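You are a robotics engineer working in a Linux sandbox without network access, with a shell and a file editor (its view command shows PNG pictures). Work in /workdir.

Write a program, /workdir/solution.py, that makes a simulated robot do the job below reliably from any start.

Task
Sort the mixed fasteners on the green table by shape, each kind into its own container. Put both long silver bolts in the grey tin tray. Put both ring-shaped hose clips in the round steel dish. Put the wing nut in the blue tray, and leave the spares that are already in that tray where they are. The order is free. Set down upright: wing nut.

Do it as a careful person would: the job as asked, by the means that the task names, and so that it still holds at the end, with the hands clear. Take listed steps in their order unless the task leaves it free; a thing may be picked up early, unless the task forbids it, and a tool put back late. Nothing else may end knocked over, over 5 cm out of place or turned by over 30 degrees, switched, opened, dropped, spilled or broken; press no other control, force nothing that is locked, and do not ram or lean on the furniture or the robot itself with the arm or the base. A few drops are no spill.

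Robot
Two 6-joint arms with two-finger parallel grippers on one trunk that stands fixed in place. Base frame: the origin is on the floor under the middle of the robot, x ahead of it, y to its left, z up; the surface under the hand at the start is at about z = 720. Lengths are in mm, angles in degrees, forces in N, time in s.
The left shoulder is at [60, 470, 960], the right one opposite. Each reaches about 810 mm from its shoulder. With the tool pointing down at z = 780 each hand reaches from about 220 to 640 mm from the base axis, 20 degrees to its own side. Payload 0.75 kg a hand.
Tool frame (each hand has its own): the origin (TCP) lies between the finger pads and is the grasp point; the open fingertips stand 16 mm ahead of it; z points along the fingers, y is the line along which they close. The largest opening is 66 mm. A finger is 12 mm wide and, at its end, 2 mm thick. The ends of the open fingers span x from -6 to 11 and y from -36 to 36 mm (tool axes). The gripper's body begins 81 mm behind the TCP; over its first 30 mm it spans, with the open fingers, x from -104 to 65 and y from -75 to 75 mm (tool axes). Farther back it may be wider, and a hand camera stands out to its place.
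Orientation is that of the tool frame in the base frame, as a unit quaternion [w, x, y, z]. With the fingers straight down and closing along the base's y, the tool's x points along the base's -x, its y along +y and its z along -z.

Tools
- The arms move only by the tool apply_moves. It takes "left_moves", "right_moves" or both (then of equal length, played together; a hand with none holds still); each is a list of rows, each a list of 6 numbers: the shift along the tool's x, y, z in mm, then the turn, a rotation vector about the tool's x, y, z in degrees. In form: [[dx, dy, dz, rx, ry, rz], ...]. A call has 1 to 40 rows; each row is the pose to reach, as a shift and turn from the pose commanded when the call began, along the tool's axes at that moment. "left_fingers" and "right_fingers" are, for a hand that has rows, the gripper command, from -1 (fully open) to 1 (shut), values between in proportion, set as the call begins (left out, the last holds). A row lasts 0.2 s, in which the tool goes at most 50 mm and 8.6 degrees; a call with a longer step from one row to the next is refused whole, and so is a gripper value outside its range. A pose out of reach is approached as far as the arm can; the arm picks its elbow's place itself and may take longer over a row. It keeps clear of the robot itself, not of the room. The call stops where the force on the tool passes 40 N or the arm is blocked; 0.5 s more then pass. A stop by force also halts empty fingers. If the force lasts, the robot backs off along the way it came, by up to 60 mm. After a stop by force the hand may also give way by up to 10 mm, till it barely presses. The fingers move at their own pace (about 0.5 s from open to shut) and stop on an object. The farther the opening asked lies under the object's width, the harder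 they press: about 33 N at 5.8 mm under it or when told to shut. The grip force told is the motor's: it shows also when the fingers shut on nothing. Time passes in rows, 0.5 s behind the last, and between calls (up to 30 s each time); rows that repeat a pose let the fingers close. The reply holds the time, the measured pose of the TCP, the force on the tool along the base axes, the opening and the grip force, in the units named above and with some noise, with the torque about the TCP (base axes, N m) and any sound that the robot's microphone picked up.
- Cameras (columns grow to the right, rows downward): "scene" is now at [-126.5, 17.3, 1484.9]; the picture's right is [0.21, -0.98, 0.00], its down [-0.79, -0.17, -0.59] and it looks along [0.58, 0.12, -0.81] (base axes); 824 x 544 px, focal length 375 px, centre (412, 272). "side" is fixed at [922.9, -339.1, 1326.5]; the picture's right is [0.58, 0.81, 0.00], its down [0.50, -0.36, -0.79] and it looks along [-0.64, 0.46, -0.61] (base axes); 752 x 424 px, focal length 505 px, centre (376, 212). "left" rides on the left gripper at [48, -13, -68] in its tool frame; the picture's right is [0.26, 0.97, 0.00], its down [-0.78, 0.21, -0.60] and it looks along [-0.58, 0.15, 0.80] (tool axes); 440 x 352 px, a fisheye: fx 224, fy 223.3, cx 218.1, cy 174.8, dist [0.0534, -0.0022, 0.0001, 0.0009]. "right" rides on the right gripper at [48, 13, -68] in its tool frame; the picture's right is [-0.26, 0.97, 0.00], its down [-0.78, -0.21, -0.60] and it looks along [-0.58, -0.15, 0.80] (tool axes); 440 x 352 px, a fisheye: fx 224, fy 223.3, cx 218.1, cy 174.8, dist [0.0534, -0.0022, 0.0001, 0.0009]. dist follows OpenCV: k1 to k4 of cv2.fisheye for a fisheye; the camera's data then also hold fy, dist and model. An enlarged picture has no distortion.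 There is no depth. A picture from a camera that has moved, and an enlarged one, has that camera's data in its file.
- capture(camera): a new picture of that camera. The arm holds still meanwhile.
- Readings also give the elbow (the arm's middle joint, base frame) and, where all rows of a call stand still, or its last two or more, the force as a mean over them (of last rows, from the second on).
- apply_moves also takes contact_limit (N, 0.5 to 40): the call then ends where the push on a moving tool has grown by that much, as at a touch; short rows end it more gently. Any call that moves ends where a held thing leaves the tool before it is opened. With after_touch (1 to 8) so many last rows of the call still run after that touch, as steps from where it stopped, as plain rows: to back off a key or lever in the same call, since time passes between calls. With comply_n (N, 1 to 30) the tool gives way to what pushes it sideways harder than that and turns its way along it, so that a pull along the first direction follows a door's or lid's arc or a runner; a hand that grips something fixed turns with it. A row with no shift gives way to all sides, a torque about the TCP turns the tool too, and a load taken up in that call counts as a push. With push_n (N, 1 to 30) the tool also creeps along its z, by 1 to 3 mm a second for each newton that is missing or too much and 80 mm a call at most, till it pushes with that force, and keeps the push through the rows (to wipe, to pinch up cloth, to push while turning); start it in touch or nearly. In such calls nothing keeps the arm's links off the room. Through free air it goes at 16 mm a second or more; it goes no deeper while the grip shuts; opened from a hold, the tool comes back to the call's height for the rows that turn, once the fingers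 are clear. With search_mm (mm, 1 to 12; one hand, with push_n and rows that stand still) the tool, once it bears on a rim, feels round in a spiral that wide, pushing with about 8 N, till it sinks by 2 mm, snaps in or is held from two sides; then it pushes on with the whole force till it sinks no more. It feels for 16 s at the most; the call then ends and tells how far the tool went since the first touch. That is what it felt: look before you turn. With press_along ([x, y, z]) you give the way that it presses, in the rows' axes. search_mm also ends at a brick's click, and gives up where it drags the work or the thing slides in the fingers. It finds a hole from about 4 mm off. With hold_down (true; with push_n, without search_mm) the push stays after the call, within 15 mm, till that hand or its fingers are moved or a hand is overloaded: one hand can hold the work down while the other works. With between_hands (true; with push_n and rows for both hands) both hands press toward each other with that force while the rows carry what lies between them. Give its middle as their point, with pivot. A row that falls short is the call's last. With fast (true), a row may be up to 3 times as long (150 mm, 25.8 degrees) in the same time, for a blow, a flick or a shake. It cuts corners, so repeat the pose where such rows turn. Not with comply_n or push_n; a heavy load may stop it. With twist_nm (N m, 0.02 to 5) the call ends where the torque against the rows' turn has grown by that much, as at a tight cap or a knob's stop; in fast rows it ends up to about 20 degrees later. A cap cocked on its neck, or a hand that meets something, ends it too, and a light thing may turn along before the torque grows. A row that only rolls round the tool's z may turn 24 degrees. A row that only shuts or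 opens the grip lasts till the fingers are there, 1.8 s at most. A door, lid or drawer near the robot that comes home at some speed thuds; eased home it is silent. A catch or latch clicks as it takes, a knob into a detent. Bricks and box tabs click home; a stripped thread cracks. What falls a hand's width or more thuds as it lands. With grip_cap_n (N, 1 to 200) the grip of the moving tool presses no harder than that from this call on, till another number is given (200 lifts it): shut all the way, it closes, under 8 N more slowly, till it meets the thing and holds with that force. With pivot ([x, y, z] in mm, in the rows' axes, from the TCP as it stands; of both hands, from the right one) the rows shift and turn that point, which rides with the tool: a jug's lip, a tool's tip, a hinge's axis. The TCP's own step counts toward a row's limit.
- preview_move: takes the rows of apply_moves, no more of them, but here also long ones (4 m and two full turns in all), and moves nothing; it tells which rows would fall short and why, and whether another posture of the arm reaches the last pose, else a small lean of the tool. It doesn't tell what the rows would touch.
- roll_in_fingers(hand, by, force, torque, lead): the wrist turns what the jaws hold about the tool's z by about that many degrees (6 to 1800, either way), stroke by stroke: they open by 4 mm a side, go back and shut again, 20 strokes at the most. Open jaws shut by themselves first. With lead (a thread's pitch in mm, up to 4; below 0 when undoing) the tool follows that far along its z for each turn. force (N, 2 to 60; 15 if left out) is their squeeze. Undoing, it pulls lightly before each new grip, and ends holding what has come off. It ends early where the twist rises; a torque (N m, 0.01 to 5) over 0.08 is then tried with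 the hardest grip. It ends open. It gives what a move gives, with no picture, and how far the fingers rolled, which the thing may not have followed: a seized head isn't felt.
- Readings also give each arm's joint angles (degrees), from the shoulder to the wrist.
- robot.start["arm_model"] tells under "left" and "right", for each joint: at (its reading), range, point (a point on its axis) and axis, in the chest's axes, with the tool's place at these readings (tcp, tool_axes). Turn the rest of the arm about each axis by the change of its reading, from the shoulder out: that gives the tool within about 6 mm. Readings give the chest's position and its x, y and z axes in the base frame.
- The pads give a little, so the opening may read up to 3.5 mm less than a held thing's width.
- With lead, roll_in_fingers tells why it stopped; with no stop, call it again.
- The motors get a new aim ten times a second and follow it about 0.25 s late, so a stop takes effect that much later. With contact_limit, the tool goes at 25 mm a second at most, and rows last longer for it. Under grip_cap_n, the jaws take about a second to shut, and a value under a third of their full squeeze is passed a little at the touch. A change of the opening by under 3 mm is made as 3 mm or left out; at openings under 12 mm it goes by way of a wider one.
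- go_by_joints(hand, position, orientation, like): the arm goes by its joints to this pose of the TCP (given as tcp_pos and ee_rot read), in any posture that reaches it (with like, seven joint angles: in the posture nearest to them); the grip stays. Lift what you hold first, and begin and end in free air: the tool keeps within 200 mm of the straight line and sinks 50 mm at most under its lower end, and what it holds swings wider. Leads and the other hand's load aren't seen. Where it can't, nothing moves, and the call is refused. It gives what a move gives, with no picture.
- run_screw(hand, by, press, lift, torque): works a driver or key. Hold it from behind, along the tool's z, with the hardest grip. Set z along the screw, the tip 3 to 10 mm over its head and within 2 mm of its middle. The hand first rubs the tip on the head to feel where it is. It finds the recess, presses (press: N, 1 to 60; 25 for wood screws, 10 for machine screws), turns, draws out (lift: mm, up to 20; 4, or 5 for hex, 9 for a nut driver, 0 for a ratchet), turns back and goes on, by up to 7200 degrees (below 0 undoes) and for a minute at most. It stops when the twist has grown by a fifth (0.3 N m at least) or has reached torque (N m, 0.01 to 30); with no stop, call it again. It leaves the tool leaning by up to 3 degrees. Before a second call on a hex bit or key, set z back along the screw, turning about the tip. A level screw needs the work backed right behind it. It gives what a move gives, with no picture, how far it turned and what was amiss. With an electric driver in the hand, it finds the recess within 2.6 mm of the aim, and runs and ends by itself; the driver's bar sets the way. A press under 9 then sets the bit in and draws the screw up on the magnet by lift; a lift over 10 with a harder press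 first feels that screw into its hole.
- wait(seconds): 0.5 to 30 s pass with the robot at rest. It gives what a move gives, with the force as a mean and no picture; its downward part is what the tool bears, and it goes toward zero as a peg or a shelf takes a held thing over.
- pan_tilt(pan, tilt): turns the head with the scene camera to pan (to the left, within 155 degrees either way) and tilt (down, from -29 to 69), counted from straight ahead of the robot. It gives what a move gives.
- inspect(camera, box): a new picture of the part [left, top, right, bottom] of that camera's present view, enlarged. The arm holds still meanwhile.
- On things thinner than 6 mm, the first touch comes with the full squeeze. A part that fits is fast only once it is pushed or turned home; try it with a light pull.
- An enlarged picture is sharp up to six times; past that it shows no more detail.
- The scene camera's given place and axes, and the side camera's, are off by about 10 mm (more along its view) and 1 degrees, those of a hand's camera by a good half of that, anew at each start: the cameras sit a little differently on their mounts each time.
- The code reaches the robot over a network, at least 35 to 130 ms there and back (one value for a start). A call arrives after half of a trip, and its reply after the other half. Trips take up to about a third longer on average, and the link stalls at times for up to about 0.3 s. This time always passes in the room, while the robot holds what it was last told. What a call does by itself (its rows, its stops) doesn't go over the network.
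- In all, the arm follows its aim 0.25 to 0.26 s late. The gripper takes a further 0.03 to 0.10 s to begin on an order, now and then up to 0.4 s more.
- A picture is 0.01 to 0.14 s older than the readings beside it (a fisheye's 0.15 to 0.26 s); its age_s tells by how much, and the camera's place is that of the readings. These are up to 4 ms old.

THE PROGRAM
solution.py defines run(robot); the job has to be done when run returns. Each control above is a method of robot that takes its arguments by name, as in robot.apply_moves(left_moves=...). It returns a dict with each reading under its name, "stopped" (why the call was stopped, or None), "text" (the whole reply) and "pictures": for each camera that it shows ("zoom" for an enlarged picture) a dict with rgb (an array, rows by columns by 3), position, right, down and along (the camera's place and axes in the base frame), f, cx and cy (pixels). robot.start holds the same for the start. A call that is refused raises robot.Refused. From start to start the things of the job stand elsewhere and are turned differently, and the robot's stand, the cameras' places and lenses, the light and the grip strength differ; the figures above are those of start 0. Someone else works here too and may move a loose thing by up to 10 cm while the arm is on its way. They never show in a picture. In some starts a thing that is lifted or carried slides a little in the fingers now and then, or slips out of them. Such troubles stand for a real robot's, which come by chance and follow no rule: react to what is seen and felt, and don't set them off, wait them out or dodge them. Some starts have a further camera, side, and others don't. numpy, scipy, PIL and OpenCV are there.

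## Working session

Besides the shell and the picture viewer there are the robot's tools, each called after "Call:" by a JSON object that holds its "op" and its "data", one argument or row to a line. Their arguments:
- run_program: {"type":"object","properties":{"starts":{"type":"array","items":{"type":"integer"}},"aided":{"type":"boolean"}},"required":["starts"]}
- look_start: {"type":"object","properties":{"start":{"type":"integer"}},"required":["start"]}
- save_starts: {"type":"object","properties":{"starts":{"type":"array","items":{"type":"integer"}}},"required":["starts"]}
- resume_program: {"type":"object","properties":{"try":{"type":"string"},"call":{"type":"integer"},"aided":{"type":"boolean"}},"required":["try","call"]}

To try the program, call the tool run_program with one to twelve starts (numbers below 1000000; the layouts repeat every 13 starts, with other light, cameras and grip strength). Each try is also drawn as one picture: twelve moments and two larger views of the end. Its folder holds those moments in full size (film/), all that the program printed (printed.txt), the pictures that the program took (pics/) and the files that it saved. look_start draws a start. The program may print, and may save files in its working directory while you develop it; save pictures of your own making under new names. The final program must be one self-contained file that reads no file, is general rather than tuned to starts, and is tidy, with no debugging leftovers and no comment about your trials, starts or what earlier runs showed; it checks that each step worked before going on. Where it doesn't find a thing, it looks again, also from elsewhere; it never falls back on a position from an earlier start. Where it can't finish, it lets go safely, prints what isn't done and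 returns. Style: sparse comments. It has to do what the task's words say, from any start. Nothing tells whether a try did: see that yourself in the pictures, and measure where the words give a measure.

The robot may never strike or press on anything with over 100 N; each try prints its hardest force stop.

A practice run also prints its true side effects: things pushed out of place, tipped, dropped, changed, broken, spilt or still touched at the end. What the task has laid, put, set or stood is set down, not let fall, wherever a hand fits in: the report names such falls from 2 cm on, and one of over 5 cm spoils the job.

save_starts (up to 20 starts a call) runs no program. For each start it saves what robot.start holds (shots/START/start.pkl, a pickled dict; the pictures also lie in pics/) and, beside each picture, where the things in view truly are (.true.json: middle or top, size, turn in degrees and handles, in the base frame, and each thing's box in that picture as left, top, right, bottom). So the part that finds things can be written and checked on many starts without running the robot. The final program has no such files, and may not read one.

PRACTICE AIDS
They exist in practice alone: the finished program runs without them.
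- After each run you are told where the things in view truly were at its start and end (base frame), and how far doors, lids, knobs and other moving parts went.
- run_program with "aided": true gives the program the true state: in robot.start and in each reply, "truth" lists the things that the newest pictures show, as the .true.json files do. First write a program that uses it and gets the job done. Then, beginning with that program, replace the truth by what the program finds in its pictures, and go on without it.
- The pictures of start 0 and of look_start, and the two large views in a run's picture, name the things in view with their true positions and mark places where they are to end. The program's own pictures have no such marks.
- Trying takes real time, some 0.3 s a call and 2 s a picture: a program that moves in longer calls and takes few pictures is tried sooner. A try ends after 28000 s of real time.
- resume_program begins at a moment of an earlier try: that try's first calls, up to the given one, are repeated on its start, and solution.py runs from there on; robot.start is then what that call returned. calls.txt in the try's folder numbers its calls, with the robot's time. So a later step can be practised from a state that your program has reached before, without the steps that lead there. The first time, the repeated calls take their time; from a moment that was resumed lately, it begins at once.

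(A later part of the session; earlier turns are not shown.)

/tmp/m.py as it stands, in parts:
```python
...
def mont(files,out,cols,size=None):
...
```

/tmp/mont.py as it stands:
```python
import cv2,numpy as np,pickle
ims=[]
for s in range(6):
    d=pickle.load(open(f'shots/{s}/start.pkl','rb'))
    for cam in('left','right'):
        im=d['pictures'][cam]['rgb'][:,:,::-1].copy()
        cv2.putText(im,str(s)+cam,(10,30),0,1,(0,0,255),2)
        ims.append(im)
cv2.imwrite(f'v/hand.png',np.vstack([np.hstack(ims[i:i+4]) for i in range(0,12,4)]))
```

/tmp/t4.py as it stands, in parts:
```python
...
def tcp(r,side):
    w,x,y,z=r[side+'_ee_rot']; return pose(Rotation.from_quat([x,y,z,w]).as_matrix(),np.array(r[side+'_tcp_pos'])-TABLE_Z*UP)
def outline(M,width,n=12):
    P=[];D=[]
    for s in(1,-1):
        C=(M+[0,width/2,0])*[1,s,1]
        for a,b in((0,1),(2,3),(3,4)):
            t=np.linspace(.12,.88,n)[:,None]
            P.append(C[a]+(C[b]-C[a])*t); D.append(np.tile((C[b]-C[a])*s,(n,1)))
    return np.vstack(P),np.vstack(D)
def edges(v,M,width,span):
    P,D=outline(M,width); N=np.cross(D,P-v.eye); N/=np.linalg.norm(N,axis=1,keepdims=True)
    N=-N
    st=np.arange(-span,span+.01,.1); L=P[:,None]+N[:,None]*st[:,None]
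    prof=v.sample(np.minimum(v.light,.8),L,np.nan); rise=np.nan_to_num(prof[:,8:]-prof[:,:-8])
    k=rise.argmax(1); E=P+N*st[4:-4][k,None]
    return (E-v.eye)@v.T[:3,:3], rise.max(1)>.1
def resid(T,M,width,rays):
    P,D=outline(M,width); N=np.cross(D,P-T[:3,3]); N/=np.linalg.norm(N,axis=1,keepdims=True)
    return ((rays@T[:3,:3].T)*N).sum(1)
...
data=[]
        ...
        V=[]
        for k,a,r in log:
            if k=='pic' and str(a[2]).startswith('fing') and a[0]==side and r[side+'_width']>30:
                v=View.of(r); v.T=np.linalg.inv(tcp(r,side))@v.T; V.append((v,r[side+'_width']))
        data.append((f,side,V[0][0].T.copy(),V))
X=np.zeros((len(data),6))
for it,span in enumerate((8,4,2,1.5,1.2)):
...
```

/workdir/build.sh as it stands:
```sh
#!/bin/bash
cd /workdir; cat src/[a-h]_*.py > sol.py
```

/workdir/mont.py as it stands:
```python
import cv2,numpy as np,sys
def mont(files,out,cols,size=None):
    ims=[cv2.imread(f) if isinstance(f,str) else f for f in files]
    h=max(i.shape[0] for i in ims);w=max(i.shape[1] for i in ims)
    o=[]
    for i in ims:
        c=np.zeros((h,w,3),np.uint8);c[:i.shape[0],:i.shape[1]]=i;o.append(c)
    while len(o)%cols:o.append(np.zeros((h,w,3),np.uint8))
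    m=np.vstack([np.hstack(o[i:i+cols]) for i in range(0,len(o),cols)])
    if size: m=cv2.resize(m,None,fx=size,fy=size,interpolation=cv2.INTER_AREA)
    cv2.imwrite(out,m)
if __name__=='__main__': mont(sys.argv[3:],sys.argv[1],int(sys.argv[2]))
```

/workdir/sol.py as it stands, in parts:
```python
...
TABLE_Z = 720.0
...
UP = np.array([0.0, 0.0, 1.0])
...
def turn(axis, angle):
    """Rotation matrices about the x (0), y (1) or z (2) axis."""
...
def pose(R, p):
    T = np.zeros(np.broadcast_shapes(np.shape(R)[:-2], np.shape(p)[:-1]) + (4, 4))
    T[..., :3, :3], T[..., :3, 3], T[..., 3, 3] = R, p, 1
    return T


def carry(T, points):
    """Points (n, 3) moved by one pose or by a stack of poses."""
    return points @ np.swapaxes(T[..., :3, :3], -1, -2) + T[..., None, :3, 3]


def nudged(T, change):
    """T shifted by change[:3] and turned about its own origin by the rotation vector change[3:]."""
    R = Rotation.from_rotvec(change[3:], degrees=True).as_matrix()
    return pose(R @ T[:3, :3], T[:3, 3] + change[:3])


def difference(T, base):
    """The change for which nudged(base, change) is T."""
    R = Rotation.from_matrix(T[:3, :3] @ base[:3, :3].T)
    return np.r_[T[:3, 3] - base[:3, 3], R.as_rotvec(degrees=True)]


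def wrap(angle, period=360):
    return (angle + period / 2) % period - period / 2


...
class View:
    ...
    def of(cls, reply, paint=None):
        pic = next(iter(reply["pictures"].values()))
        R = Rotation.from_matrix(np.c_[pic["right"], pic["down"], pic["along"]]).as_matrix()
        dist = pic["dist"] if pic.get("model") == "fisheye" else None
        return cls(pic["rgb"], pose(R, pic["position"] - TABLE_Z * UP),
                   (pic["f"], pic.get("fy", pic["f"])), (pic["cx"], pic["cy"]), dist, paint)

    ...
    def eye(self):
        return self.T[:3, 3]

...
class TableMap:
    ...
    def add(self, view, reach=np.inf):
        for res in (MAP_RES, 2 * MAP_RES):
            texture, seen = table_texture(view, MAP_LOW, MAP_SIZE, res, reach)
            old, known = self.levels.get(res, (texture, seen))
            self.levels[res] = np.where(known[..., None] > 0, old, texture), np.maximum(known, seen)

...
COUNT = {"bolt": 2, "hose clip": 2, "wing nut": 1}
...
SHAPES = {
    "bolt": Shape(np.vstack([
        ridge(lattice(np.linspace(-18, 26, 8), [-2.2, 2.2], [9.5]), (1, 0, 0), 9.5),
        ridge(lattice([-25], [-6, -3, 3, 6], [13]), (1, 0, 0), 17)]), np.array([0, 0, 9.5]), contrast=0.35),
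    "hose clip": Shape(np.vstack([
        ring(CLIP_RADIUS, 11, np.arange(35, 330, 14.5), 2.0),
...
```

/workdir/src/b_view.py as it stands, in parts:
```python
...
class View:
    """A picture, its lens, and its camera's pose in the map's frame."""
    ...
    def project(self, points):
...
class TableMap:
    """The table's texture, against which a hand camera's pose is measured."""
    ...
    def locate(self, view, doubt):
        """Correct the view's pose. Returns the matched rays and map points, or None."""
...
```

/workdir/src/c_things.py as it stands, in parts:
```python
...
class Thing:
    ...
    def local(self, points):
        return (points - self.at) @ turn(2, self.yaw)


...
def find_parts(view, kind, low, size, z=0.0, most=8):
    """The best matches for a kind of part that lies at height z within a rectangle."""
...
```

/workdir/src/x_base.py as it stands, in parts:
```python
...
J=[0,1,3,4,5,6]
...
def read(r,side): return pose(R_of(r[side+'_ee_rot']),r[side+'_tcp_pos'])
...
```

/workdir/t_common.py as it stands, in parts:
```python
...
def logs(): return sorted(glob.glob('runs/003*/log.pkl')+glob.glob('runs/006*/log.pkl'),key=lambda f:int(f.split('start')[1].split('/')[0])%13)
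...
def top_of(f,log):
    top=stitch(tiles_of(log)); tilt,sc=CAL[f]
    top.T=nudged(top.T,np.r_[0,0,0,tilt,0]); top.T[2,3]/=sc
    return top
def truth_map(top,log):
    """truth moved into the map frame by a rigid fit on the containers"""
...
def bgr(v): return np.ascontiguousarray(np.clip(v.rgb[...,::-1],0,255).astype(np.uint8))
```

View /workdir/v/a.png

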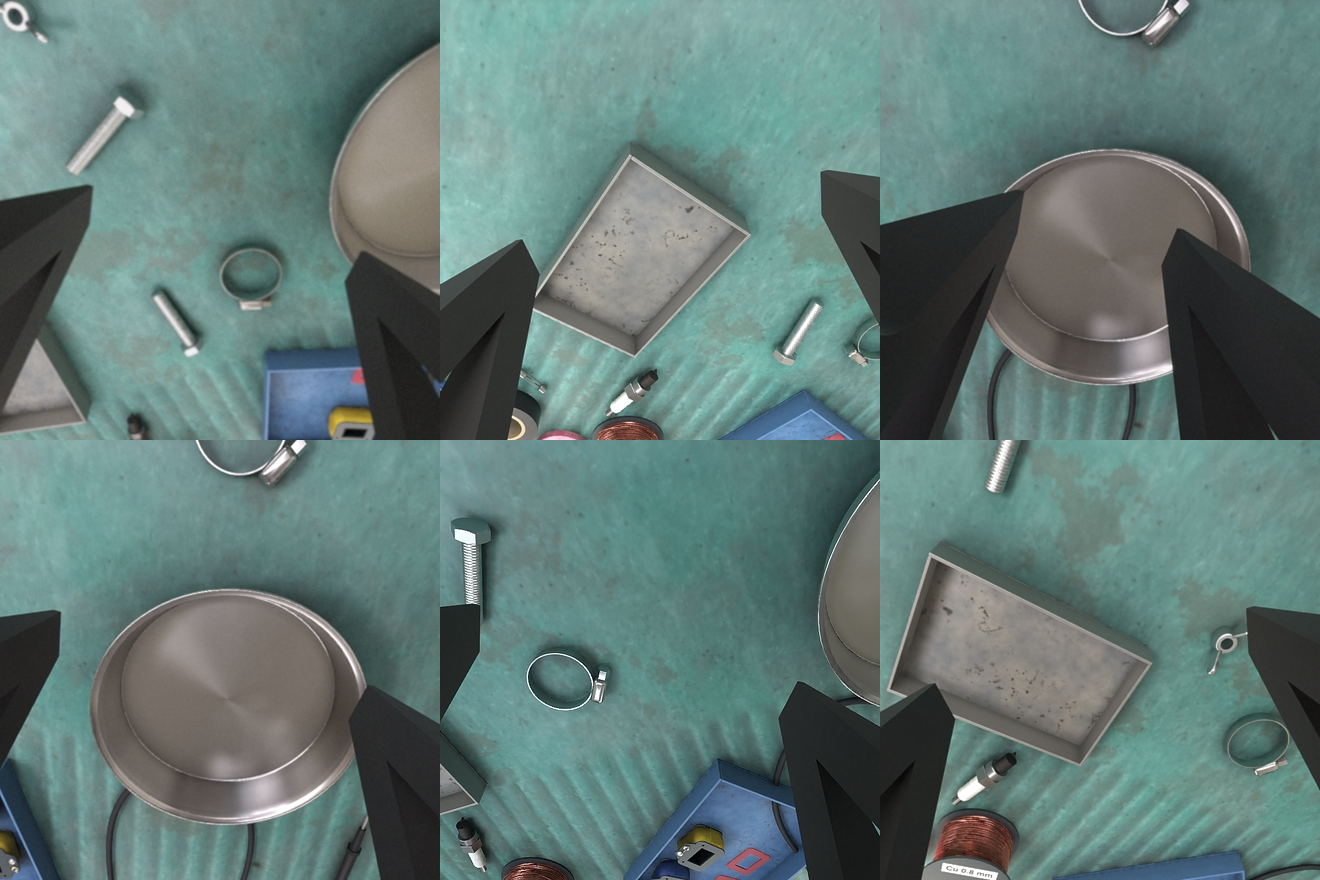

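```bash
cd /workdir && python3 - <<'E'
s=open('/tmp/t4.py').read()
s=s.replace('''        for k,a,r in log:
            if k=='pic' and str(a[2]).startswith('fing') and a[0]==side and r[side+'_width']>30:
                v=View.of(r); v.T=np.linalg.inv(tcp(r,side))@v.T; V.append((v,r[side+'_width']))
''','''        st=log[0][2]; T0=np.linalg.inv(tcp(st,side))@View.of({'pictures':{0:st['pictures'][side]}}).T
        for k,a,r in log:
            if side+'_width' in r: w=r[side+'_width']
            if k=='pic' and str(a[2]).startswith('fing') and a[0]==side and w>30:
                v=View.of(r); v.T=T0.copy(); V.append((v,w))
''')
open('/tmp/t4.py','w').write(s)
E
python3 /tmp/t4.py
```

```text
8 [[14.0, 11.0, -10.0], [7.0, 2.0, 16.0], [7.0, 0.0, 16.0], [-3.5, 0.0, 16.0], [-11.5, 0.0, -10.0]] [-4.4 -0.6 -0.4 -0.4  2.6  0. ] [6.5 3.2 5.5 2.  2.8 1.1]
4 [[19.67, 10.1, -10.0], [16.89, 0.65, 16.0], [16.89, 0.0, 16.0], [6.85, 0.0, 16.0], [-0.43, 0.0, -10.0]] [-0.   0.3 -4.9  0.1  5.9  0.2] [3.  3.  6.3 1.6 1.1 0.7]
2 [[18.8, 9.39, -10.0], [15.2, 0.48, 16.0], [15.2, 0.0, 16.0], [5.14, 0.0, 16.0], [-1.54, 0.0, -10.0]] [-0.1  0.3 -4.3  0.1  4.9  0.1] [3.2 3.1 6.1 1.6 0.8 0.6]
1.5 [[17.63, 9.36, -10.0], [13.43, 0.74, 16.0], [13.43, 0.0, 16.0], [3.46, 0.0, 16.0], [-2.74, 0.0, -10.0]] [-0.2  0.2 -3.6  0.1  3.8  0.1] [3.3 3.3 6.1 1.6 0.8 0.7]
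1.2 [[16.53, 9.41, -10.0], [11.9, 0.85, 16.0], [11.9, 0.0, 16.0], [1.94, 0.0, 16.0], [-3.79, 0.0, -10.0]] [-0.3  0.2 -3.   0.1  2.9  0.1] [3.4 3.4 6.  1.7 0.8 0.7]
start13 left [ 47.2 -12.3 -68.7] [66.0, 66.0] [  6.7   1.8 -13.    2.6   3.7   1.5] med 0.08 in 1.00
start13 right [ 47.6  12.5 -68.5] [66.0, 66.0] [ 1.8 -4.9 -5.3 -0.7  3.4 -1.1] med 0.06 in 1.00
start1/ left [ 47.4 -12.8 -68.5] [32.9, 66.1] [ 1.1 -7.4 -5.7  0.1  4.1  0.3] med 0.13 in 0.80
start1/ right [ 47.4  12.9 -68.3] [32.9, 66.1] [-2.5  1.   3.5  0.   3.6  0.4] med 0.10 in 0.86
start15 left [ 47.2 -12.4 -68.5] [66.1, 66.1] [-0.8  1.2 -6.   3.   2.2  0.7] med 0.08 in 0.98
start15 right [ 47.7  12.4 -68. ] [66.1, 66.1] [ 0.1 -0.2  2.7 -2.4  2.9 -0.2] med 0.08 in 1.00
start3/ left [ 47.5 -12.5 -68.9] [33.0, 66.0] [-0.7 -0.1 -1.5 -0.   3.6 -0.4] med 0.11 in 0.82
start3/ right [ 47.   12.7 -68.2] [33.0, 65.8] [  1.7   1.3 -13.5  -0.8   2.6   0. ] med 0.10 in 0.83
start17 left [ 47.6 -12.3 -69.1] [65.9, 65.9] [-4.4  4.9  4.2  1.2  1.8 -0.2] med 0.08 in 0.98
start17 right [ 47.9  12.2 -68.4] [65.9, 65.9] [ 1.6 -3.8 -2.9 -1.7  2.7 -0.6] med 0.05 in 0.99
start5/ left [ 47.5 -12.1 -69.4] [33.1, 66.1] [ 2.1 -0.8  0.8  0.1  4.3 -0. ] med 0.09 in 0.80
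start5/ right [ 47.9  12.1 -68.2] [33.1, 65.8] [ 1.6  0.6 -9.8 -1.6  3.6  0. ] med 0.09 in 0.85
start19 left [ 47.5 -12.4 -68.8] [66.1, 66.1] [0.1 5.9 0.6 1.2 2.5 0.9] med 0.09 in 0.96
start19 right [ 47.9  12.3 -68.4] [66.1, 66.1] [-0.1 -2.4 -0.8 -1.5  2.5 -0.8] med 0.02 in 0.98
start20 left [ 47.9 -12.9 -68.7] [66.0, 66.0] [  2.7   3.3 -11.2   1.8   3.7   0.8] med 0.09 in 0.99
start20 right [ 46.9  12.7 -68.4] [66.0, 66.0] [  0.7  -0.9 -13.1  -2.6   2.9  -0.8] med 0.08 in 0.97
start21 left [ 47.2 -12.5 -68.8] [66.0, 66.0] [ 3.2  3.2 -7.1  2.3  3.5  0.6] med 0.07 in 0.99
start21 right [ 47.9  12.4 -68.1] [66.0, 66.0] [ 3.9 -5.1 -1.4 -1.2  4.1 -1.1] med 0.08 in 1.00
start22 left [ 47.9 -12.2 -68.8] [66.0, 66.0] [0.5 3.9 2.8 1.7 2.4 1.1] med 0.08 in 0.98
start22 right [ 47.6  12.  -68.4] [66.0, 66.0] [-5.7  1.7 -4.  -2.1  2.3 -1.4] med 0.08 in 0.99
start23 left [ 47.2 -12.6 -68.6] [65.9, 65.9] [-0.5  3.4  2.3  1.8  3.   1.3] med 0.03 in 0.98
start23 right [ 47.9  12.7 -68.2] [65.9, 65.9] [-5.8 -3.2  8.7 -1.1  1.9 -0.1] med 0.06 in 1.00
start24 left [ 47.  -13.  -68.8] [65.9, 65.9] [-3.9  4.   5.3  1.9  2.1  0.7] med 0.06 in 0.98
start24 right [ 47.8  12.9 -68.2] [65.9, 65.9] [-7.2 -0.  -1.1 -1.7  1.5  0. ] med 0.07 in 0.98
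start25 left [ 47.2 -12.7 -68.8] [66.1, 66.1] [ 1.8  2.9 -9.8  2.1  2.7  0.5] med 0.05 in 0.99
start25 right [ 47.4  12.9 -68.4] [66.1, 66.1] [-6.3 -5.3 -1.8 -0.9  2.4 -0.2] med 0.08 in 0.97
```

```bash
cd /workdir && python3 - <<'E'
s=open('/tmp/t4.py').read()
a=s.index("X=np.zeros"); 
head=s[:a].replace("def outline(M,width,n=12):","def outline(MM,width,n=12):").replace("for s in(1,-1):\n        C=(M+","for s,M in zip((1,-1),MM):\n        C=(M+")
body='''
def mk(p): return np.array([[[q[0],q[1],-10],[q[2],q[3],q[6]],[q[2],0,q[6]],[q[4],0,q[7]],[q[5],0,-10.]] for q in p.reshape(2,8)])
def for_side(p,side): return mk(p) if side=='left' or not MIRROR else mk(p)[::-1]
MIRROR=int(sys.argv[1])
p=np.array([13,9.4,7.5,.9,-2.5,-8,16,16]*2,float); p0=p.copy()
X=np.zeros((len(data),6))
from scipy.sparse import lil_matrix
for it,span in enumerate((8,4,2,1.2,1.2)):
    obs=[]
    for (f,side,T0,V),x in zip(data,X):
        o=[]
        for v,w in V: v.T=nudged(T0,x); o.append((w,*edges(v,for_side(p,side),w,span)))
        obs.append(o)
    def one(i,x,p): return np.r_[np.concatenate([resid(nudged(data[i][2],x),for_side(p,data[i][1]),w,r)[ok] for w,r,ok in obs[i]])]
    def rob(r): c=span/6; return np.sign(r)*c*np.sqrt(np.log1p((r/c)**2))
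    W=np.array([.1,.1,.06,.8,.8,.8])
    def full(z): return np.concatenate([np.r_[rob(one(i,x,z[:16])),x*W] for i,x in enumerate(z[16:].reshape(-1,6))]+[(z[:16]-p0)*(.05 if it else 9)*np.array([1,1,1,1,1,1,20,1]*2)])
    n=[len(one(i,X[i],p))+6 for i in range(len(data))]; S=np.zeros((sum(n)+16,16+6*len(n))); S[:,:16]=1
    for i,c in enumerate(np.cumsum(n)): S[c-n[i]:c,16+6*i:22+6*i]=1
    z=np.r_[p,X.ravel()]
    for k in range(12):
        r=full(z); J=np.zeros_like(S)
        for j in range(22):
            d=np.zeros_like(z); cols=[j] if j<16 else list(range(j,len(z),6)); d[cols]=1e-4
            J[:,cols]=((full(z+d)-r)/1e-4)[:,None]*S[:,cols]
        z=z-np.linalg.solve(J.T@J+1e-3*np.eye(len(z)),J.T@r)*.7
    p=z[:16];X=z[16:].reshape(-1,6)
    print(span,p.round(2).tolist(),'L',X[0::2].mean(0),'R',X[1::2].mean(0),X.std(0),(full(z)**2).sum())
ims=[]
for i,(f,side,T0,V) in enumerate(data):
    r=one(i,X[i],p); 
    if i<8:print(f[9:16],side,X[i],'med %.2f in %.2f'%(np.median(abs(r)),(abs(r)<.3).mean()))
    if i in(0,3,14):
        v,w=V[0]; v.T=nudged(T0,X[i]); im=bgr(v)
        for u in v.project(outline(for_side(p,side),w)[0]): cv2.circle(im,tuple(int(round(x)) for x in u),1,(0,255,255),-1)
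        ims.append(im[120:])
mont(ims,'v/a.png',3)
'''
open('/tmp/t5.py','w').write(head+body)
E
python3 /tmp/t5.py 0; python3 /tmp/t5.py 1
```

```text
8 [13.01, 9.4, 7.49, 0.89, -2.51, -7.93, 16.0, 15.98, 12.96, 9.37, 7.39, 0.87, -2.51, -7.9, 16.0, 15.96] L [ 0.5  3.4 -7.9  0.5  0.5  0.1] R [-1.7  0.1 -0.3 -1.   0.2  0.4] [ 4.6  6.5 19.6  1.3  0.4  0.8] 2587.6850483170656
4 [13.9, 10.49, 8.89, -1.4, -1.85, -6.39, 16.07, 16.04, 13.77, 10.28, 8.76, -1.28, -1.69, -6.35, 15.97, 15.72] L [ 0.7  1.  -0.1  0.8  0.  -0.1] R [-0.8  0.  -0.9 -0.8 -0.   0.1] [3.9 2.2 5.4 0.9 0.2 0.4] 212.46270604370332
2 [13.72, 11.0, 8.53, -0.84, -1.91, -6.68, 16.14, 16.14, 14.16, 9.67, 8.82, -1.53, -1.6, -6.36, 15.92, 15.88] L [ 0.9  0.4 -0.4  0.6  0.  -0.1] R [-1.   0.1 -0.8 -0.6 -0.   0.1] [4.  2.3 5.5 0.7 0.2 0.3] 86.51130193360541
1.2 [13.75, 11.1, 8.51, -0.52, -1.82, -6.71, 16.11, 16.09, 14.26, 9.66, 8.69, -1.09, -1.54, -6.48, 15.93, 15.92] L [ 0.9  0.1 -0.3  0.5  0.  -0.1] R [-1.   0.4 -0.6 -0.5 -0.   0.1] [4.1 2.4 5.6 0.6 0.2 0.3] 60.28179035015021
1.2 [13.81, 10.91, 8.44, -0.28, -1.82, -6.71, 16.12, 16.1, 14.22, 9.74, 8.71, -0.98, -1.5, -6.45, 15.92, 15.89] L [ 0.9  0.1 -0.3  0.5  0.  -0.1] R [-1.   0.3 -0.5 -0.5 -0.   0.1] [4.1 2.4 5.6 0.6 0.2 0.3] 59.04895629863734
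start13 left [ 8.1 -3.5 -8.9  0.5  0.1  0. ] med 0.09 in 0.92
start13 right [ 2.6 -3.3 -2.5  0.1  0.2 -0.5] med 0.09 in 1.00
start1/ left [ 1.5 -2.  -3.5  0.1  0.1 -0.2] med 0.17 in 0.83
start1/ right [-1.5  0.9  5.9 -0.   0.1  0.3] med 0.10 in 0.91
start15 left [-1.2 -2.9 -3.2  1.  -0.2 -0.4] med 0.09 in 0.95
start15 right [-0.1  2.4  5.5 -1.1  0.   0.6] med 0.10 in 0.98
start3/ left [ 0.6  0.4  1.   0.3  0.1 -0.4] med 0.10 in 0.81
start3/ right [  2.5   2.4 -11.3  -0.3  -0.2   0.3] med 0.10 in 0.83
8 [13.03, 9.41, 7.49, 0.9, -2.52, -7.95, 16.0, 15.93, 12.93, 9.37, 7.37, 0.86, -2.49, -7.86, 16.0, 16.01] L [ 0.5  3.5 -7.9  0.5  0.5  0. ] R [-1.8  0.3 -0.3 -0.9  0.2  0.5] [ 4.5  6.8 19.6  1.2  0.4  0.8] 2596.709378533684
4 [12.91, 13.1, 8.29, 0.3, -1.77, -7.16, 15.87, 15.61, 13.26, 12.02, 8.29, 0.32, -2.09, -4.49, 16.16, 16.42] L [ 0.8 -0.1 -0.   0.1  0.   0. ] R [-1.   1.3 -0.8 -0.1 -0.   0.2] [3.9 2.1 5.4 0.5 0.2 0.4] 187.47914209303482
2 [13.46, 11.64, 7.98, 1.18, -1.79, -7.29, 15.97, 15.86, 13.24, 12.29, 8.23, 0.65, -2.05, -4.27, 16.05, 16.53] L [ 0.9 -0.4 -0.1  0.1  0.   0. ] R [-1.   1.1 -0.5 -0.  -0.   0.1] [4.  2.2 5.6 0.4 0.2 0.3] 59.65527579923254
1.2 [13.47, 11.69, 8.0, 1.18, -1.79, -7.35, 16.03, 15.96, 13.29, 12.33, 8.28, 0.74, -1.93, -4.15, 15.98, 16.43] L [ 0.9 -0.5 -0.1  0.1  0.  -0. ] R [-1.   1.1 -0.3 -0.  -0.   0. ] [4.1 2.3 5.6 0.3 0.1 0.3] 40.948748904428086
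1.2 [13.43, 11.87, 7.96, 1.38, -1.76, -7.33, 16.04, 15.96, 13.2, 12.5, 8.29, 0.79, -1.93, -4.2, 15.98, 16.44] L [ 1.  -0.4 -0.1  0.1  0.   0. ] R [-1.   1.1 -0.2  0.  -0.   0. ] [4.1 2.3 5.7 0.3 0.2 0.3] 41.18332127957771
start13 left [ 8.  -3.6 -8.9  0.2  0.2  0.3] med 0.10 in 0.96
start13 right [ 2.7 -2.  -2.2  0.8  0.1 -0.4] med 0.05 in 1.00
start1/ left [ 1.2 -1.5 -3.3  0.   0.1 -0.2] med 0.10 in 0.83
start1/ right [-1.2  1.1  6.1  0.2  0.   0. ] med 0.10 in 0.91
start15 left [-1.4 -3.2 -3.3  0.8 -0.1 -0.2] med 0.09 in 0.99
start15 right [-0.1  3.1  5.8 -0.6  0.1  0.5] med 0.02 in 0.99
start3/ left [ 0.9 -0.1  1.2 -0.2  0.  -0. ] med 0.09 in 0.89
start3/ right [  2.4   2.7 -11.   -0.1  -0.1   0.1] med 0.08 in 0.89
```

```bash
cd /workdir && cat > /tmp/t6.py <<'E'
import sys;sys.path.insert(0,'.')
from t_common import *
out=[]
for f in logs():
    if '006' not in f: continue
    log=pickle.load(open(f,'rb')); top=top_of(f,log); tr=truth_map(top,log); tm=TableMap(); tm.add(top)
    paint={}; corr={}
    for k,a,r in log:
        if k!='pic' or a[0]=='scene': continue
        if a[2]=='raw':
            v=View.of(r); paint.setdefault(a[0],v.paint)
            if a[0] not in corr:
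                T=v.T
                if tm.locate(v,60): corr[a[0]]=difference(v.T,T)
        if a[2]=='zoom':
            v=View.of(r,paint[a[0]]); v.T=nudged(v.T,corr[a[0]]); T=v.T; t0=time.time(); m=tm.locate(v,25)
            tt=[t for t in r.get('truth',[]) if t['name'] in COUNT]
            aim=v.eye+v.T[:3,:3]@[0,-.35,1]*v.eye[2]
            t=min([t for t in tr if t.kind in COUNT],key=lambda t:np.linalg.norm((t.at-aim)[:2]))
            print(f[14:16],t.kind[:4],m and len(m[0]),difference(v.T,T),'%.1f'%(time.time()-t0),end=' | ')
            if m: out.append((f,t,View(v.rgb,v.T,v.f,v.centre+.5,v.dist,v.paint),find_parts(top,t.kind,t.at[:2]-45,(90,90))[:1]))
    print()
pickle.dump(out,open('close.pkl','wb'))
E
python3 /tmp/t6.py
```

```text
13 bolt 224 [ 2.9  2.2 -6.9  0.4 -0.7 -0.4] 0.6 | 13 bolt 162 [ 0.4  0.4 -6.9  0.6 -0.4 -0.4] 0.5 | 13 hose 176 [ -1.5 -12.9  -6.7   0.7   0.1   0. ] 0.6 | 13 hose 216 [ 4.2  4.9 -6.6  0.1 -0.8 -0.5] 0.6 | 13 wing 136 [ 3.4 -2.8 -1.9  0.4 -0.1 -0.5] 0.7 | 
15 bolt 116 [-0.5 -5.9 -2.4  0.2  0.6 -0.6] 0.6 | 15 bolt 131 [ 0.  -5.  -1.6  0.6 -0.6 -0.7] 0.5 | 15 hose 204 [-0.1 -7.  -1.3  0.7  0.5 -1. ] 0.6 | 15 hose 177 [ 0.9 -5.5 -3.9  0.2 -0.1 -0.6] 0.7 | 15 wing 153 [-0.9 -3.2 -3.5  0.5  0.6 -0.6] 0.7 | 
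17 hose 152 [ -6.6 -10.9   0.2   0.8   1.1  -1.1] 0.5 | 17 hose 172 [-0.4 -3.3  2.9 -1.4  0.1 -1.2] 0.5 | 17 wing 103 [ 0.  -8.9  1.4 -0.5  1.  -1.2] 0.4 | 17 bolt 153 [ 0.4  0.8 -1.  -0.   0.6  0.1] 0.7 | 17 bolt 226 [ 1.2  1.3 -2.4  0.7  1.4  0.4] 0.6 | 
19 bolt 186 [ 2.1 -7.3 -2.2 -0.2  0.2 -0.6] 0.6 | 19 hose 158 [ 0.5 -4.5 -1.7  1.1  0.8 -0.6] 0.4 | 19 hose 189 [ 2.5 -6.7 -0.9 -1.   0.9 -1.1] 0.5 | 19 bolt 157 [ 1.9  3.2 -1.7 -2.5 -0.4 -0.6] 0.5 | 19 wing 153 [-0.9  3.2 -3.  -2.3 -0.4 -0.3] 0.5 | 
20 hose 166 [ 0.6 -0.9 -1.7 -0.5 -0.2 -0.7] 0.7 | 20 hose 231 [ -1.9 -12.1  -4.6  -1.6  -0.3  -0.6] 0.6 | 20 wing 212 [ 0.3 -7.5 -2.7 -0.1  0.6 -0.7] 0.7 | 20 bolt 136 [ 1.8  5.5 -4.5 -0.1  0.1  0.7] 0.6 | 20 bolt 146 [ 5.2 -3.5 -6.2 -0.4  0.6  1.2] 0.5 | 
21 hose 207 [ 1.   1.2 -6.7 -2.3  0.9  2.8] 0.5 | 21 hose 218 [-1.3  4.3 -5.6 -2.7  1.8  1.9] 0.5 | 21 wing 138 [-3.7  2.6 -3.2  0.1  1.4  1.9] 0.6 | 21 bolt 173 [ 1.2  9.  -2.2  2.4  1.8  1.5] 0.4 | 21 bolt 197 [ 0.   6.7 -4.3  1.3  1.6  1. ] 0.5 | 
22 hose 172 [ 1.3 -3.4  0.9 -0.3  0.   0.2] 0.5 | 22 hose 142 [ 4.7 -1.9 -4.4  0.  -1.   1.7] 0.4 | 22 wing 120 [ 2.5 -1.1  0.5  0.2 -0.4  0.4] 0.5 | 22 bolt 158 [-4.   1.8 -1.   0.2  0.1  0.3] 0.6 | 22 bolt 179 [-0.1  0.8  0.7 -0.8 -0.8 -0.1] 0.5 | 
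23 hose 196 [ 1.3 -9.5 -3.   0.4 -0.8 -0.8] 0.5 | 23 hose 189 [ -1.1 -11.   -1.7   0.1  -0.4  -0.7] 0.5 | 23 wing 130 [-0.3 -8.4 -3.2 -0.1  0.2 -0.9] 0.6 | 23 bolt 129 [-0.4  5.4 -1.1 -0.6 -0.2 -0.2] 0.5 | 23 bolt 172 [ 6.6 -2.1  1.8 -1.  -0.2 -0.5] 0.4 | 
24 bolt 178 [ -1.4 -12.9  -0.8   0.4  -0.2  -1.3] 0.4 | 24 hose 144 [ 0.  -9.1 -4.  -0.5  0.1 -1.5] 0.5 | 24 hose 184 [ 0.3 -9.5 -0.2  0.1 -0.1 -1.3] 0.5 | 24 wing 130 [ -2.3 -13.1  -1.9   0.4   0.4  -1.6] 0.5 | 24 bolt 118 [-2.3  7.3 -4.   0.2  0.4  0.8] 0.5 | 
25 hose 178 [ 0.8 -6.3 -6.8 -1.  -0.8 -1. ] 0.5 | 25 hose 201 [-1.9 -3.8 -5.1 -0.8  1.6 -1.9] 0.5 | 25 wing 200 [ 2.  -2.7 -3.9 -0.6  2.4 -2.1] 0.5 | 25 bolt 139 [ 3.4 -1.1 -2.9 -2.2 -0.8 -1.7] 0.4 | 25 bolt 223 [ 1.2 10.3 -2.   0.3 -1.6 -0.2] 0.6 | 
```

```bash
cd /workdir && cat > /tmp/t7.py <<'E'
import sys;sys.path.insert(0,'.')
from t_common import *
ims={k:[] for k in COUNT}
for f,t,v,hp in pickle.load(open('close.pkl','rb')):
    t0=time.time()
    P=find_parts(v,t.kind,v.eye[:2]-130,(260,260),most=3)
    if not P: print(f[14:16],t.kind,'none');continue
    p=min(P,key=lambda p:np.linalg.norm(p.at-t.at)-50*p.score)
    d=np.linalg.norm(p.at-t.at)
    print(f[14:16],t.kind[:4],'%.2f'%p.score,t.local(p.at)[:2],'%d'%wrap(p.yaw-t.yaw,SHAPES[t.kind].period),[round(q.score,2) for q in P if q is not p],end=' | ')
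    if d<10:
        u=v.project(p.at+8*UP); r={'bolt':110,'hose clip':95,'wing nut':70}[t.kind]; S=300/(2*r)
        A=np.array([[S,0,150-S*u[0]],[0,S,150-S*u[1]]]); im=cv2.warpAffine(bgr(v),A,(300,300),flags=cv2.INTER_CUBIC)
        for q in v.project(carry(p.T,SHAPES[t.kind].ridges[:,:3])): cv2.circle(im,tuple(int(x) for x in A@[*q,1]),2,(0,0,255),-1)
        ims[t.kind].append(im)
mont(ims['bolt'][:5]+ims['hose clip'][:5]+ims['wing nut'][:5],'v/a.png',5)
E
python3 /tmp/t7.py
```

```text
13 bolt 0.95 [1.2 0.9] 0 [] | 13 bolt 0.87 [-2.6  0.8] -1 [0.51, 0.49] | 13 hose 0.98 [0.2 0.7] 7 [] | 13 hose 0.99 [-1.7  0.4] -5 [] | 13 wing 0.98 [-0.   0.1] 0 [0.26] | 15 bolt 0.93 [3.4 1.6] 2 [0.58] | 15 bolt 0.94 [-1.5 -0.1] 2 [0.62, 0.39] | 15 hose 0.99 [-5.  -4.3] 6 [] | 15 hose 0.89 [-4.  -1.7] 0 [] | 15 wing 0.90 [0.2 2.9] 0 [0.32, 0.31] | 17 hose 0.97 [-1.4 -0.6] 11 [] | 17 hose 0.91 [-0.3  0.2] -4 [0.22] | 17 wing 0.97 [-0.5  0.2] 0 [0.56, 0.51] | 17 bolt 0.86 [ 0.6 -0.7] 1 [0.45] | 17 bolt 0.96 [-0.2  0.9] 2 [] | 19 bolt 0.91 [ 0.7 -0. ] 2 [0.53] | 19 hose 0.99 [-1.2  0.6] 0 [] | 19 hose 1.00 [-1.1  0.4] 2 [] | 19 bolt 0.90 [0.9 0.3] 0 [0.53] | 19 wing 1.00 [-0.4 -0.7] 0 [0.53, 0.42] | 20 hose 0.75 [-1.1  0. ] 4 [] | 20 hose 0.96 [-1.6  0.6] 4 [0.27, 0.2] | 20 wing 0.98 [-0.3 -0.3] 0 [0.43, 0.37] | 20 bolt 0.97 [1.2 2. ] 0 [0.61] | 20 bolt 0.99 [-2.2  1.8] 2 [0.63] | 21 hose 0.98 [-0.5  0.3] 5 [0.42] | 21 hose 0.99 [-1.7  0.5] -2 [0.29] | 21 wing 0.87 [0.1 0.5] 0 [0.41, 0.36] | 21 bolt 0.95 [0.3 0.1] 3 [] | 21 bolt 0.97 [-1.7  0.8] 1 [0.5] | 22 hose 0.90 [-0.9  0.3] 7 [] | 22 hose 0.99 [-1.6  0. ] 5 [] | 22 wing 0.92 [ 0.4 -0.3] 0 [0.36, 0.36] | 22 bolt 0.93 [-0.4  1.3] 2 [0.48] | 22 bolt 0.99 [0.  0.9] 1 [0.7] | 23 hose 0.96 [-0.9 -0.6] 3 [] | 23 hose 0.95 [-0.8  0.3] -5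 [] | 23 wing 0.92 [-0.2 -0.2] 0 [0.45] | 23 bolt 0.89 [ 0.2 -0.3] 0 [0.45, 0.44] | 23 bolt 0.96 [-0.   0.1] 0 [0.54] | 24 bolt 0.94 [0.9 0.4] 2 [0.45, 0.4] | 24 hose 0.93 [-1.5 -0.2] 0 [] | 24 hose 0.99 [-1.9 -0.3] 5 [0.26] | 24 wing 0.96 [-0.1  0. ] 0 [0.47, 0.32] | 24 bolt 0.94 [-1.1  1.7] 1 [0.6] | 25 hose 0.90 [-0.8 -0.4] 1 [] | 25 hose 0.96 [-0.4 -0. ] 10 [0.13] | 25 wing 0.85 [-0.5  0.6] -1 [0.53, 0.22] | 25 bolt 0.96 [-0.2  0.9] 0 [0.59] | 25 bolt 0.92 [-1.1  1.1] 2 [] | 
```

View /workdir/v/a.png

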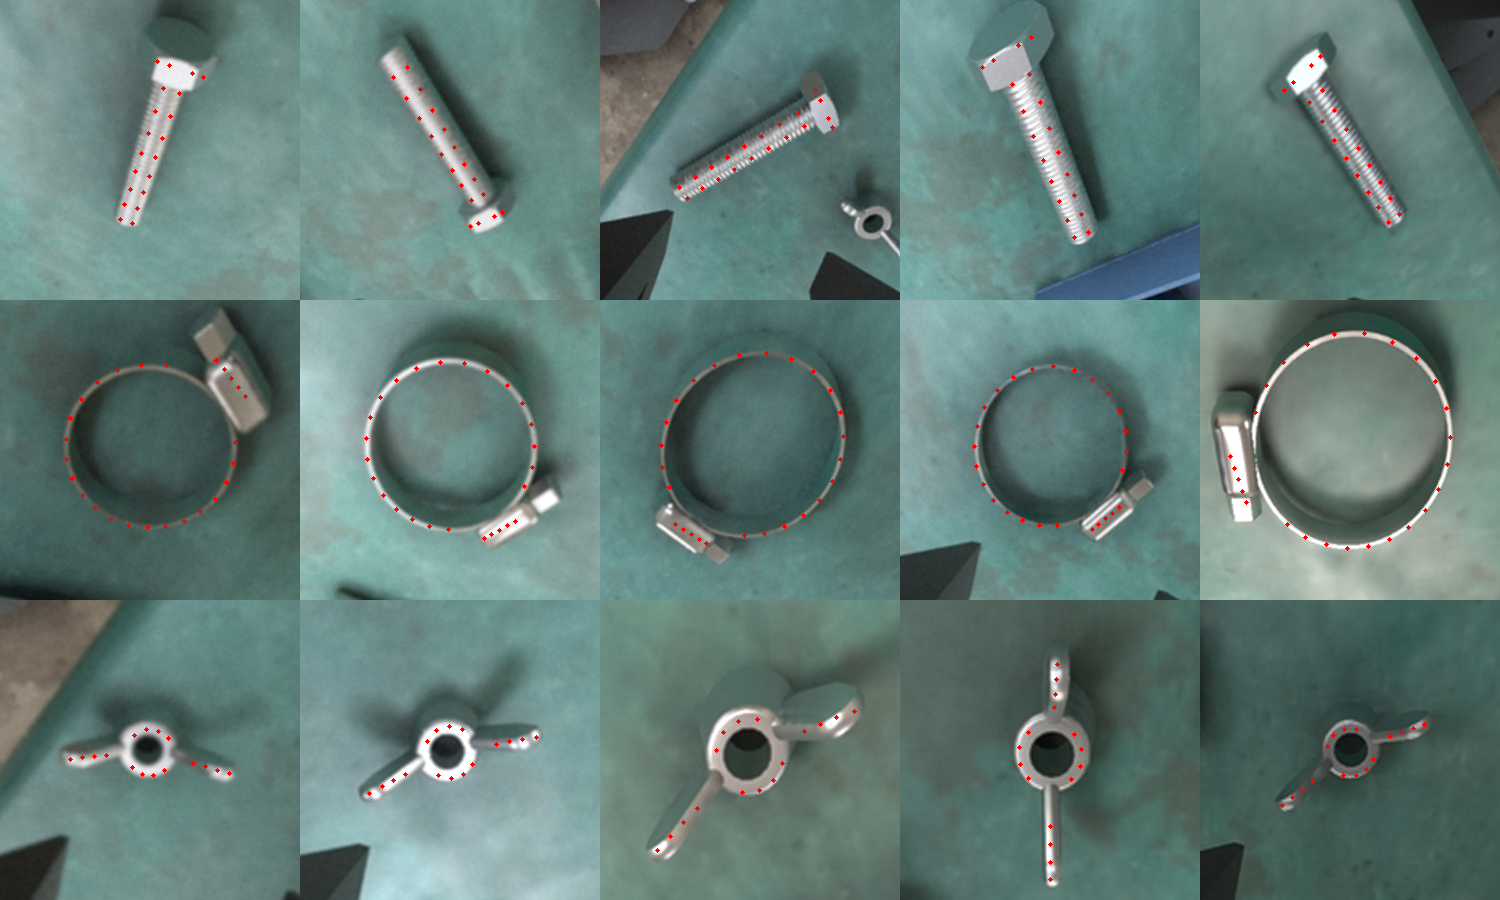

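```bash
cd /workdir && cat > src/d_arm.py <<'E'

# ---------------------------------------------------------------- arms

UPPER_ARM, FOREARM, HAND = 305.9, 300.0, 200.0


def tool_turn(az, tilt=0, side=0):
    """Fingers down and closing across the heading az; tilt swings them ahead, side to the left."""
    return turn(2, az) @ turn(0, side) @ turn(1, 180 - np.asarray(tilt))


def arm_angles(shoulder, T):
    """Swing, shoulder, elbow and the three wrist angles for tool poses; NaN out of reach."""
    x, y, z = np.moveaxis(T[..., :3, 3] - HAND * T[..., :3, 2] - shoulder, -1, 0)
    cosine = (x * x + y * y + z * z - UPPER_ARM ** 2 - FOREARM ** 2) / (2 * UPPER_ARM * FOREARM)
    bend = np.arccos(np.where(np.abs(cosine) < 1, cosine, np.nan))
    lean = np.arctan2(np.hypot(x, y), z) - np.arctan2(FOREARM * np.sin(bend), UPPER_ARM + FOREARM * np.cos(bend))
    swing, lean, bend = np.degrees([np.arctan2(y, x), lean, bend])
    W = turn(1, -lean - bend) @ turn(2, -swing) @ T[..., :3, :3]
    wrist = np.degrees([np.arctan2(W[..., 1, 2], W[..., 0, 2]), np.arccos(np.clip(W[..., 2, 2], -1, 1)),
                        np.arctan2(W[..., 2, 1], -W[..., 2, 0])])
    return np.stack([swing, lean, bend, *wrist], -1)


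def arm_pose(shoulder, q):
    upper = turn(2, q[0]) @ turn(1, q[1])
    fore = upper @ turn(1, q[2])
    R = fore @ turn(2, q[3]) @ turn(1, q[4]) @ turn(2, q[5])
    return pose(R, shoulder + UPPER_ARM * upper[:, 2] + FOREARM * fore[:, 2] + HAND * R[:, 2])
E
./build.sh; cat > /tmp/t8.py <<'E'
import sys;sys.path.insert(0,'.')
from t_common import *
np.set_printoptions(precision=2)
def tcp(r,side):
    w,x,y,z=r[side+'_ee_rot']; return pose(Rotation.from_quat([x,y,z,w]).as_matrix(),np.array(r[side+'_tcp_pos'])-TABLE_Z*UP)
ALL=[]
for f in logs():
    log=pickle.load(open(f,'rb'))
    for side,g in(('left',1),('right',-1)):
        sh=np.array(log[0][2]['chest position'])+[60,470*g,-720]; prev=None; L=[]; J=[]
        for k,a,r in log:
            if k=='move' and a[0]==side:
                T=a[1].copy();T[2,3]-=720; qc=arm_angles(sh,T); qr=arm_angles(sh,tcp(r,side))
                j=np.array(r[side+'_joint angles'])[[0,1,3,4,5,6]]*[-g,1,1,-g,1,-g]+[0,11.3,-11.3,0,0,0]
                J.append(qr-j)
                if 'short' in r['text'] or 'out of reach' in r['text']: break
                if prev is not None and qc[4]>15: L.append(np.r_[qr-qc,qr-prev,qc])
                prev=qr
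        L=np.array(L); 
        if len(L)<4: continue
        ALL.append(L)
        if side=='left': print(f[9:16],'up',np.array([np.median(L[L[:,6+j]>1,j]) if (L[:,6+j]>1).any() else np.nan for j in range(6)]),'dn',np.array([np.median(L[L[:,6+j]<-1,j]) if (L[:,6+j]<-1).any() else np.nan for j in range(6)]),'fk',np.median(J,0))
L=np.vstack(ALL)
for j in range(6):
    for s in(1,-1):
        m=s*L[:,6+j]>1; A=np.c_[np.ones(m.sum()),(L[m,13]-50)/20,(L[m,13]+L[m,14]-130)/20]; c=np.linalg.lstsq(A,L[m,j],rcond=None)[0]
        print(j,s,m.sum(),'%.2f sd %.2f'%(np.median(L[m,j]),L[m,j].std()),c,'res %.2f'%(L[m,j]-A@c).std())
print(log[1][2]['text'])
E
python3 /tmp/t8.py
```

```text
start13 up [-0.28 -0.43 -0.37  0.51 -0.23 -0.79] dn [ 0.13  1.87  0.31  0.93  0.3  -0.3 ] fk [-0.03 -0.09  0.06  0.04  0.02 -0.1 ]
start1/ up [-0.06 -0.84  0.1   0.47 -0.36 -0.2 ] dn [ 0.14  1.35  0.58 -0.39  0.15  0.33] fk [ 0.03 -0.14  0.1   0.02 -0.02 -0.06]
start15 up [-0.19 -0.62 -0.49  0.5  -0.17 -0.56] dn [ 0.22  1.9   0.29  0.77  0.39 -0.2 ] fk [ 0.   -0.12  0.11 -0.01 -0.05 -0.07]
start3/ up [-0.08 -0.46 -0.1   0.15 -0.42 -0.17] dn [ 0.23  1.34  0.41 -0.46  0.51  0.38] fk [ 0.   -0.11  0.07 -0.02  0.01 -0.07]
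start17 up [-0.19 -0.59 -0.5   0.54 -0.49 -0.89] dn [ 0.08  1.44  0.63  1.03  0.24 -0.08] fk [-0.01 -0.12  0.11  0.   -0.02 -0.04]
start5/ up [-0.08 -0.66 -0.32  0.62 -0.2  -0.11] dn [ 0.17  1.81  0.49 -0.08  0.29  0.23] fk [ 0.01 -0.1   0.03  0.01 -0.03 -0.05]
start19 up [-0.35 -0.59 -0.74 -0.03 -0.7   0.1 ] dn [ 0.27  1.15  1.04 -0.12  0.32  0.27] fk [-0.01 -0.14  0.11 -0.03 -0.03 -0.04]
start20 up [-0.24 -0.6  -0.16  0.18 -0.27 -0.36] dn [0.02 1.56 0.41 0.46 0.46 0.01] fk [-0.03 -0.14  0.06  0.01  0.04 -0.07]
start21 up [-0.28 -0.71 -0.56 -0.78 -0.37 -0.33] dn [0.28 1.67 0.6  0.22 0.5  0.19] fk [ 0.01 -0.12  0.1  -0.03  0.01 -0.03]
start22 up [-0.14 -0.68 -0.24 -0.01 -0.53 -0.38] dn [0.15 1.33 0.74 0.63 0.2  0.16] fk [-0.01 -0.1   0.06 -0.01 -0.   -0.05]
start23 up [ 0.09 -0.61 -0.21  0.09 -0.52 -0.24] dn [ 0.13  1.19 -0.01  0.58  0.36  0.18] fk [ 0.02 -0.07  0.05 -0.03 -0.03 -0.01]
start24 up [-0.04 -0.54 -0.4  -0.13 -0.32 -0.21] dn [ 0.22  1.62  0.63  0.14  0.64 -0.04] fk [ 0.01 -0.13  0.12 -0.    0.   -0.05]
start25 up [-0.09 -0.6  -0.29 -0.2  -0.31  0.06] dn [0.23 1.37 0.65 0.3  0.48 0.23] fk [ 0.03 -0.1   0.11  0.05  0.03 -0.03]
0 1 75 -0.15 sd 0.17 [-0.29 -0.02 -0.16] res 0.15
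0 -1 70 0.15 sd 0.22 [0.33 0.05 0.18] res 0.19
1 1 134 -0.65 sd 0.26 [-0.54  0.25  0.06] res 0.23
1 -1 113 1.40 sd 0.58 [ 1.81  0.43 -0.04] res 0.38
2 1 113 -0.30 sd 0.50 [-0.52 -0.16 -0.26] res 0.39
2 -1 98 0.51 sd 0.35 [ 0.35 -0.15 -0.09] res 0.34
3 1 72 -0.00 sd 0.55 [ 0.03 -0.02  0.02] res 0.55
3 -1 71 0.40 sd 0.59 [ 0.3  -0.08  0.02] res 0.59
4 1 132 -0.30 sd 0.27 [-0.26  0.11 -0.05] res 0.25
4 -1 124 0.37 sd 0.33 [0.52 0.29 0.16] res 0.30
5 1 98 -0.27 sd 0.45 [-0.34 -0.07 -0.11] res 0.44
5 -1 108 0.19 sd 0.45 [0.2  0.07 0.03] res 0.44
clock: 1.8
left_tcp_pos: [304.1, 427.0, 1018.4]
left_ee_rot: [-0.002, 0.09, 0.996, -0.003]
left_wrist_force: [10.7, -1.5, 1.7]
left_torque: [0.0, -0.43, 0.01]
left_width: 66.1
left_grip_force: 0.1
left_joint angles: [9.7, -20.3, 0.0, 118.7, 0.4, 81.8, -0.7]
left_elbow: [13.2, 478.1, 1261.9]
right_tcp_pos: [338.8, -101.8, 990.6]
right_ee_rot: [-0.003, -0.001, 1.0, -0.004]
right_wrist_force: [-0.8, -1.9, -0.5]
right_torque: [-0.03, 0.11, 0.01]
right_width: 66.1
right_grip_force: 0.1
right_joint angles: [52.9, 21.5, 0.0, 73.7, 0.0, 85.5, 52.7]
right_elbow: [160.2, -338.0, 1217.1]
left joints allow a turn about the tool's z of: [170.0, -170.0]
chest position: [-0.1, -0.1, 960.0]
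chest axes: [[1.0, 0.0, 0.0], [0.0, 1.0, 0.0], [0.0, 0.0, 1.0]]
head pan, tilt: [5.4, 52.6]
```

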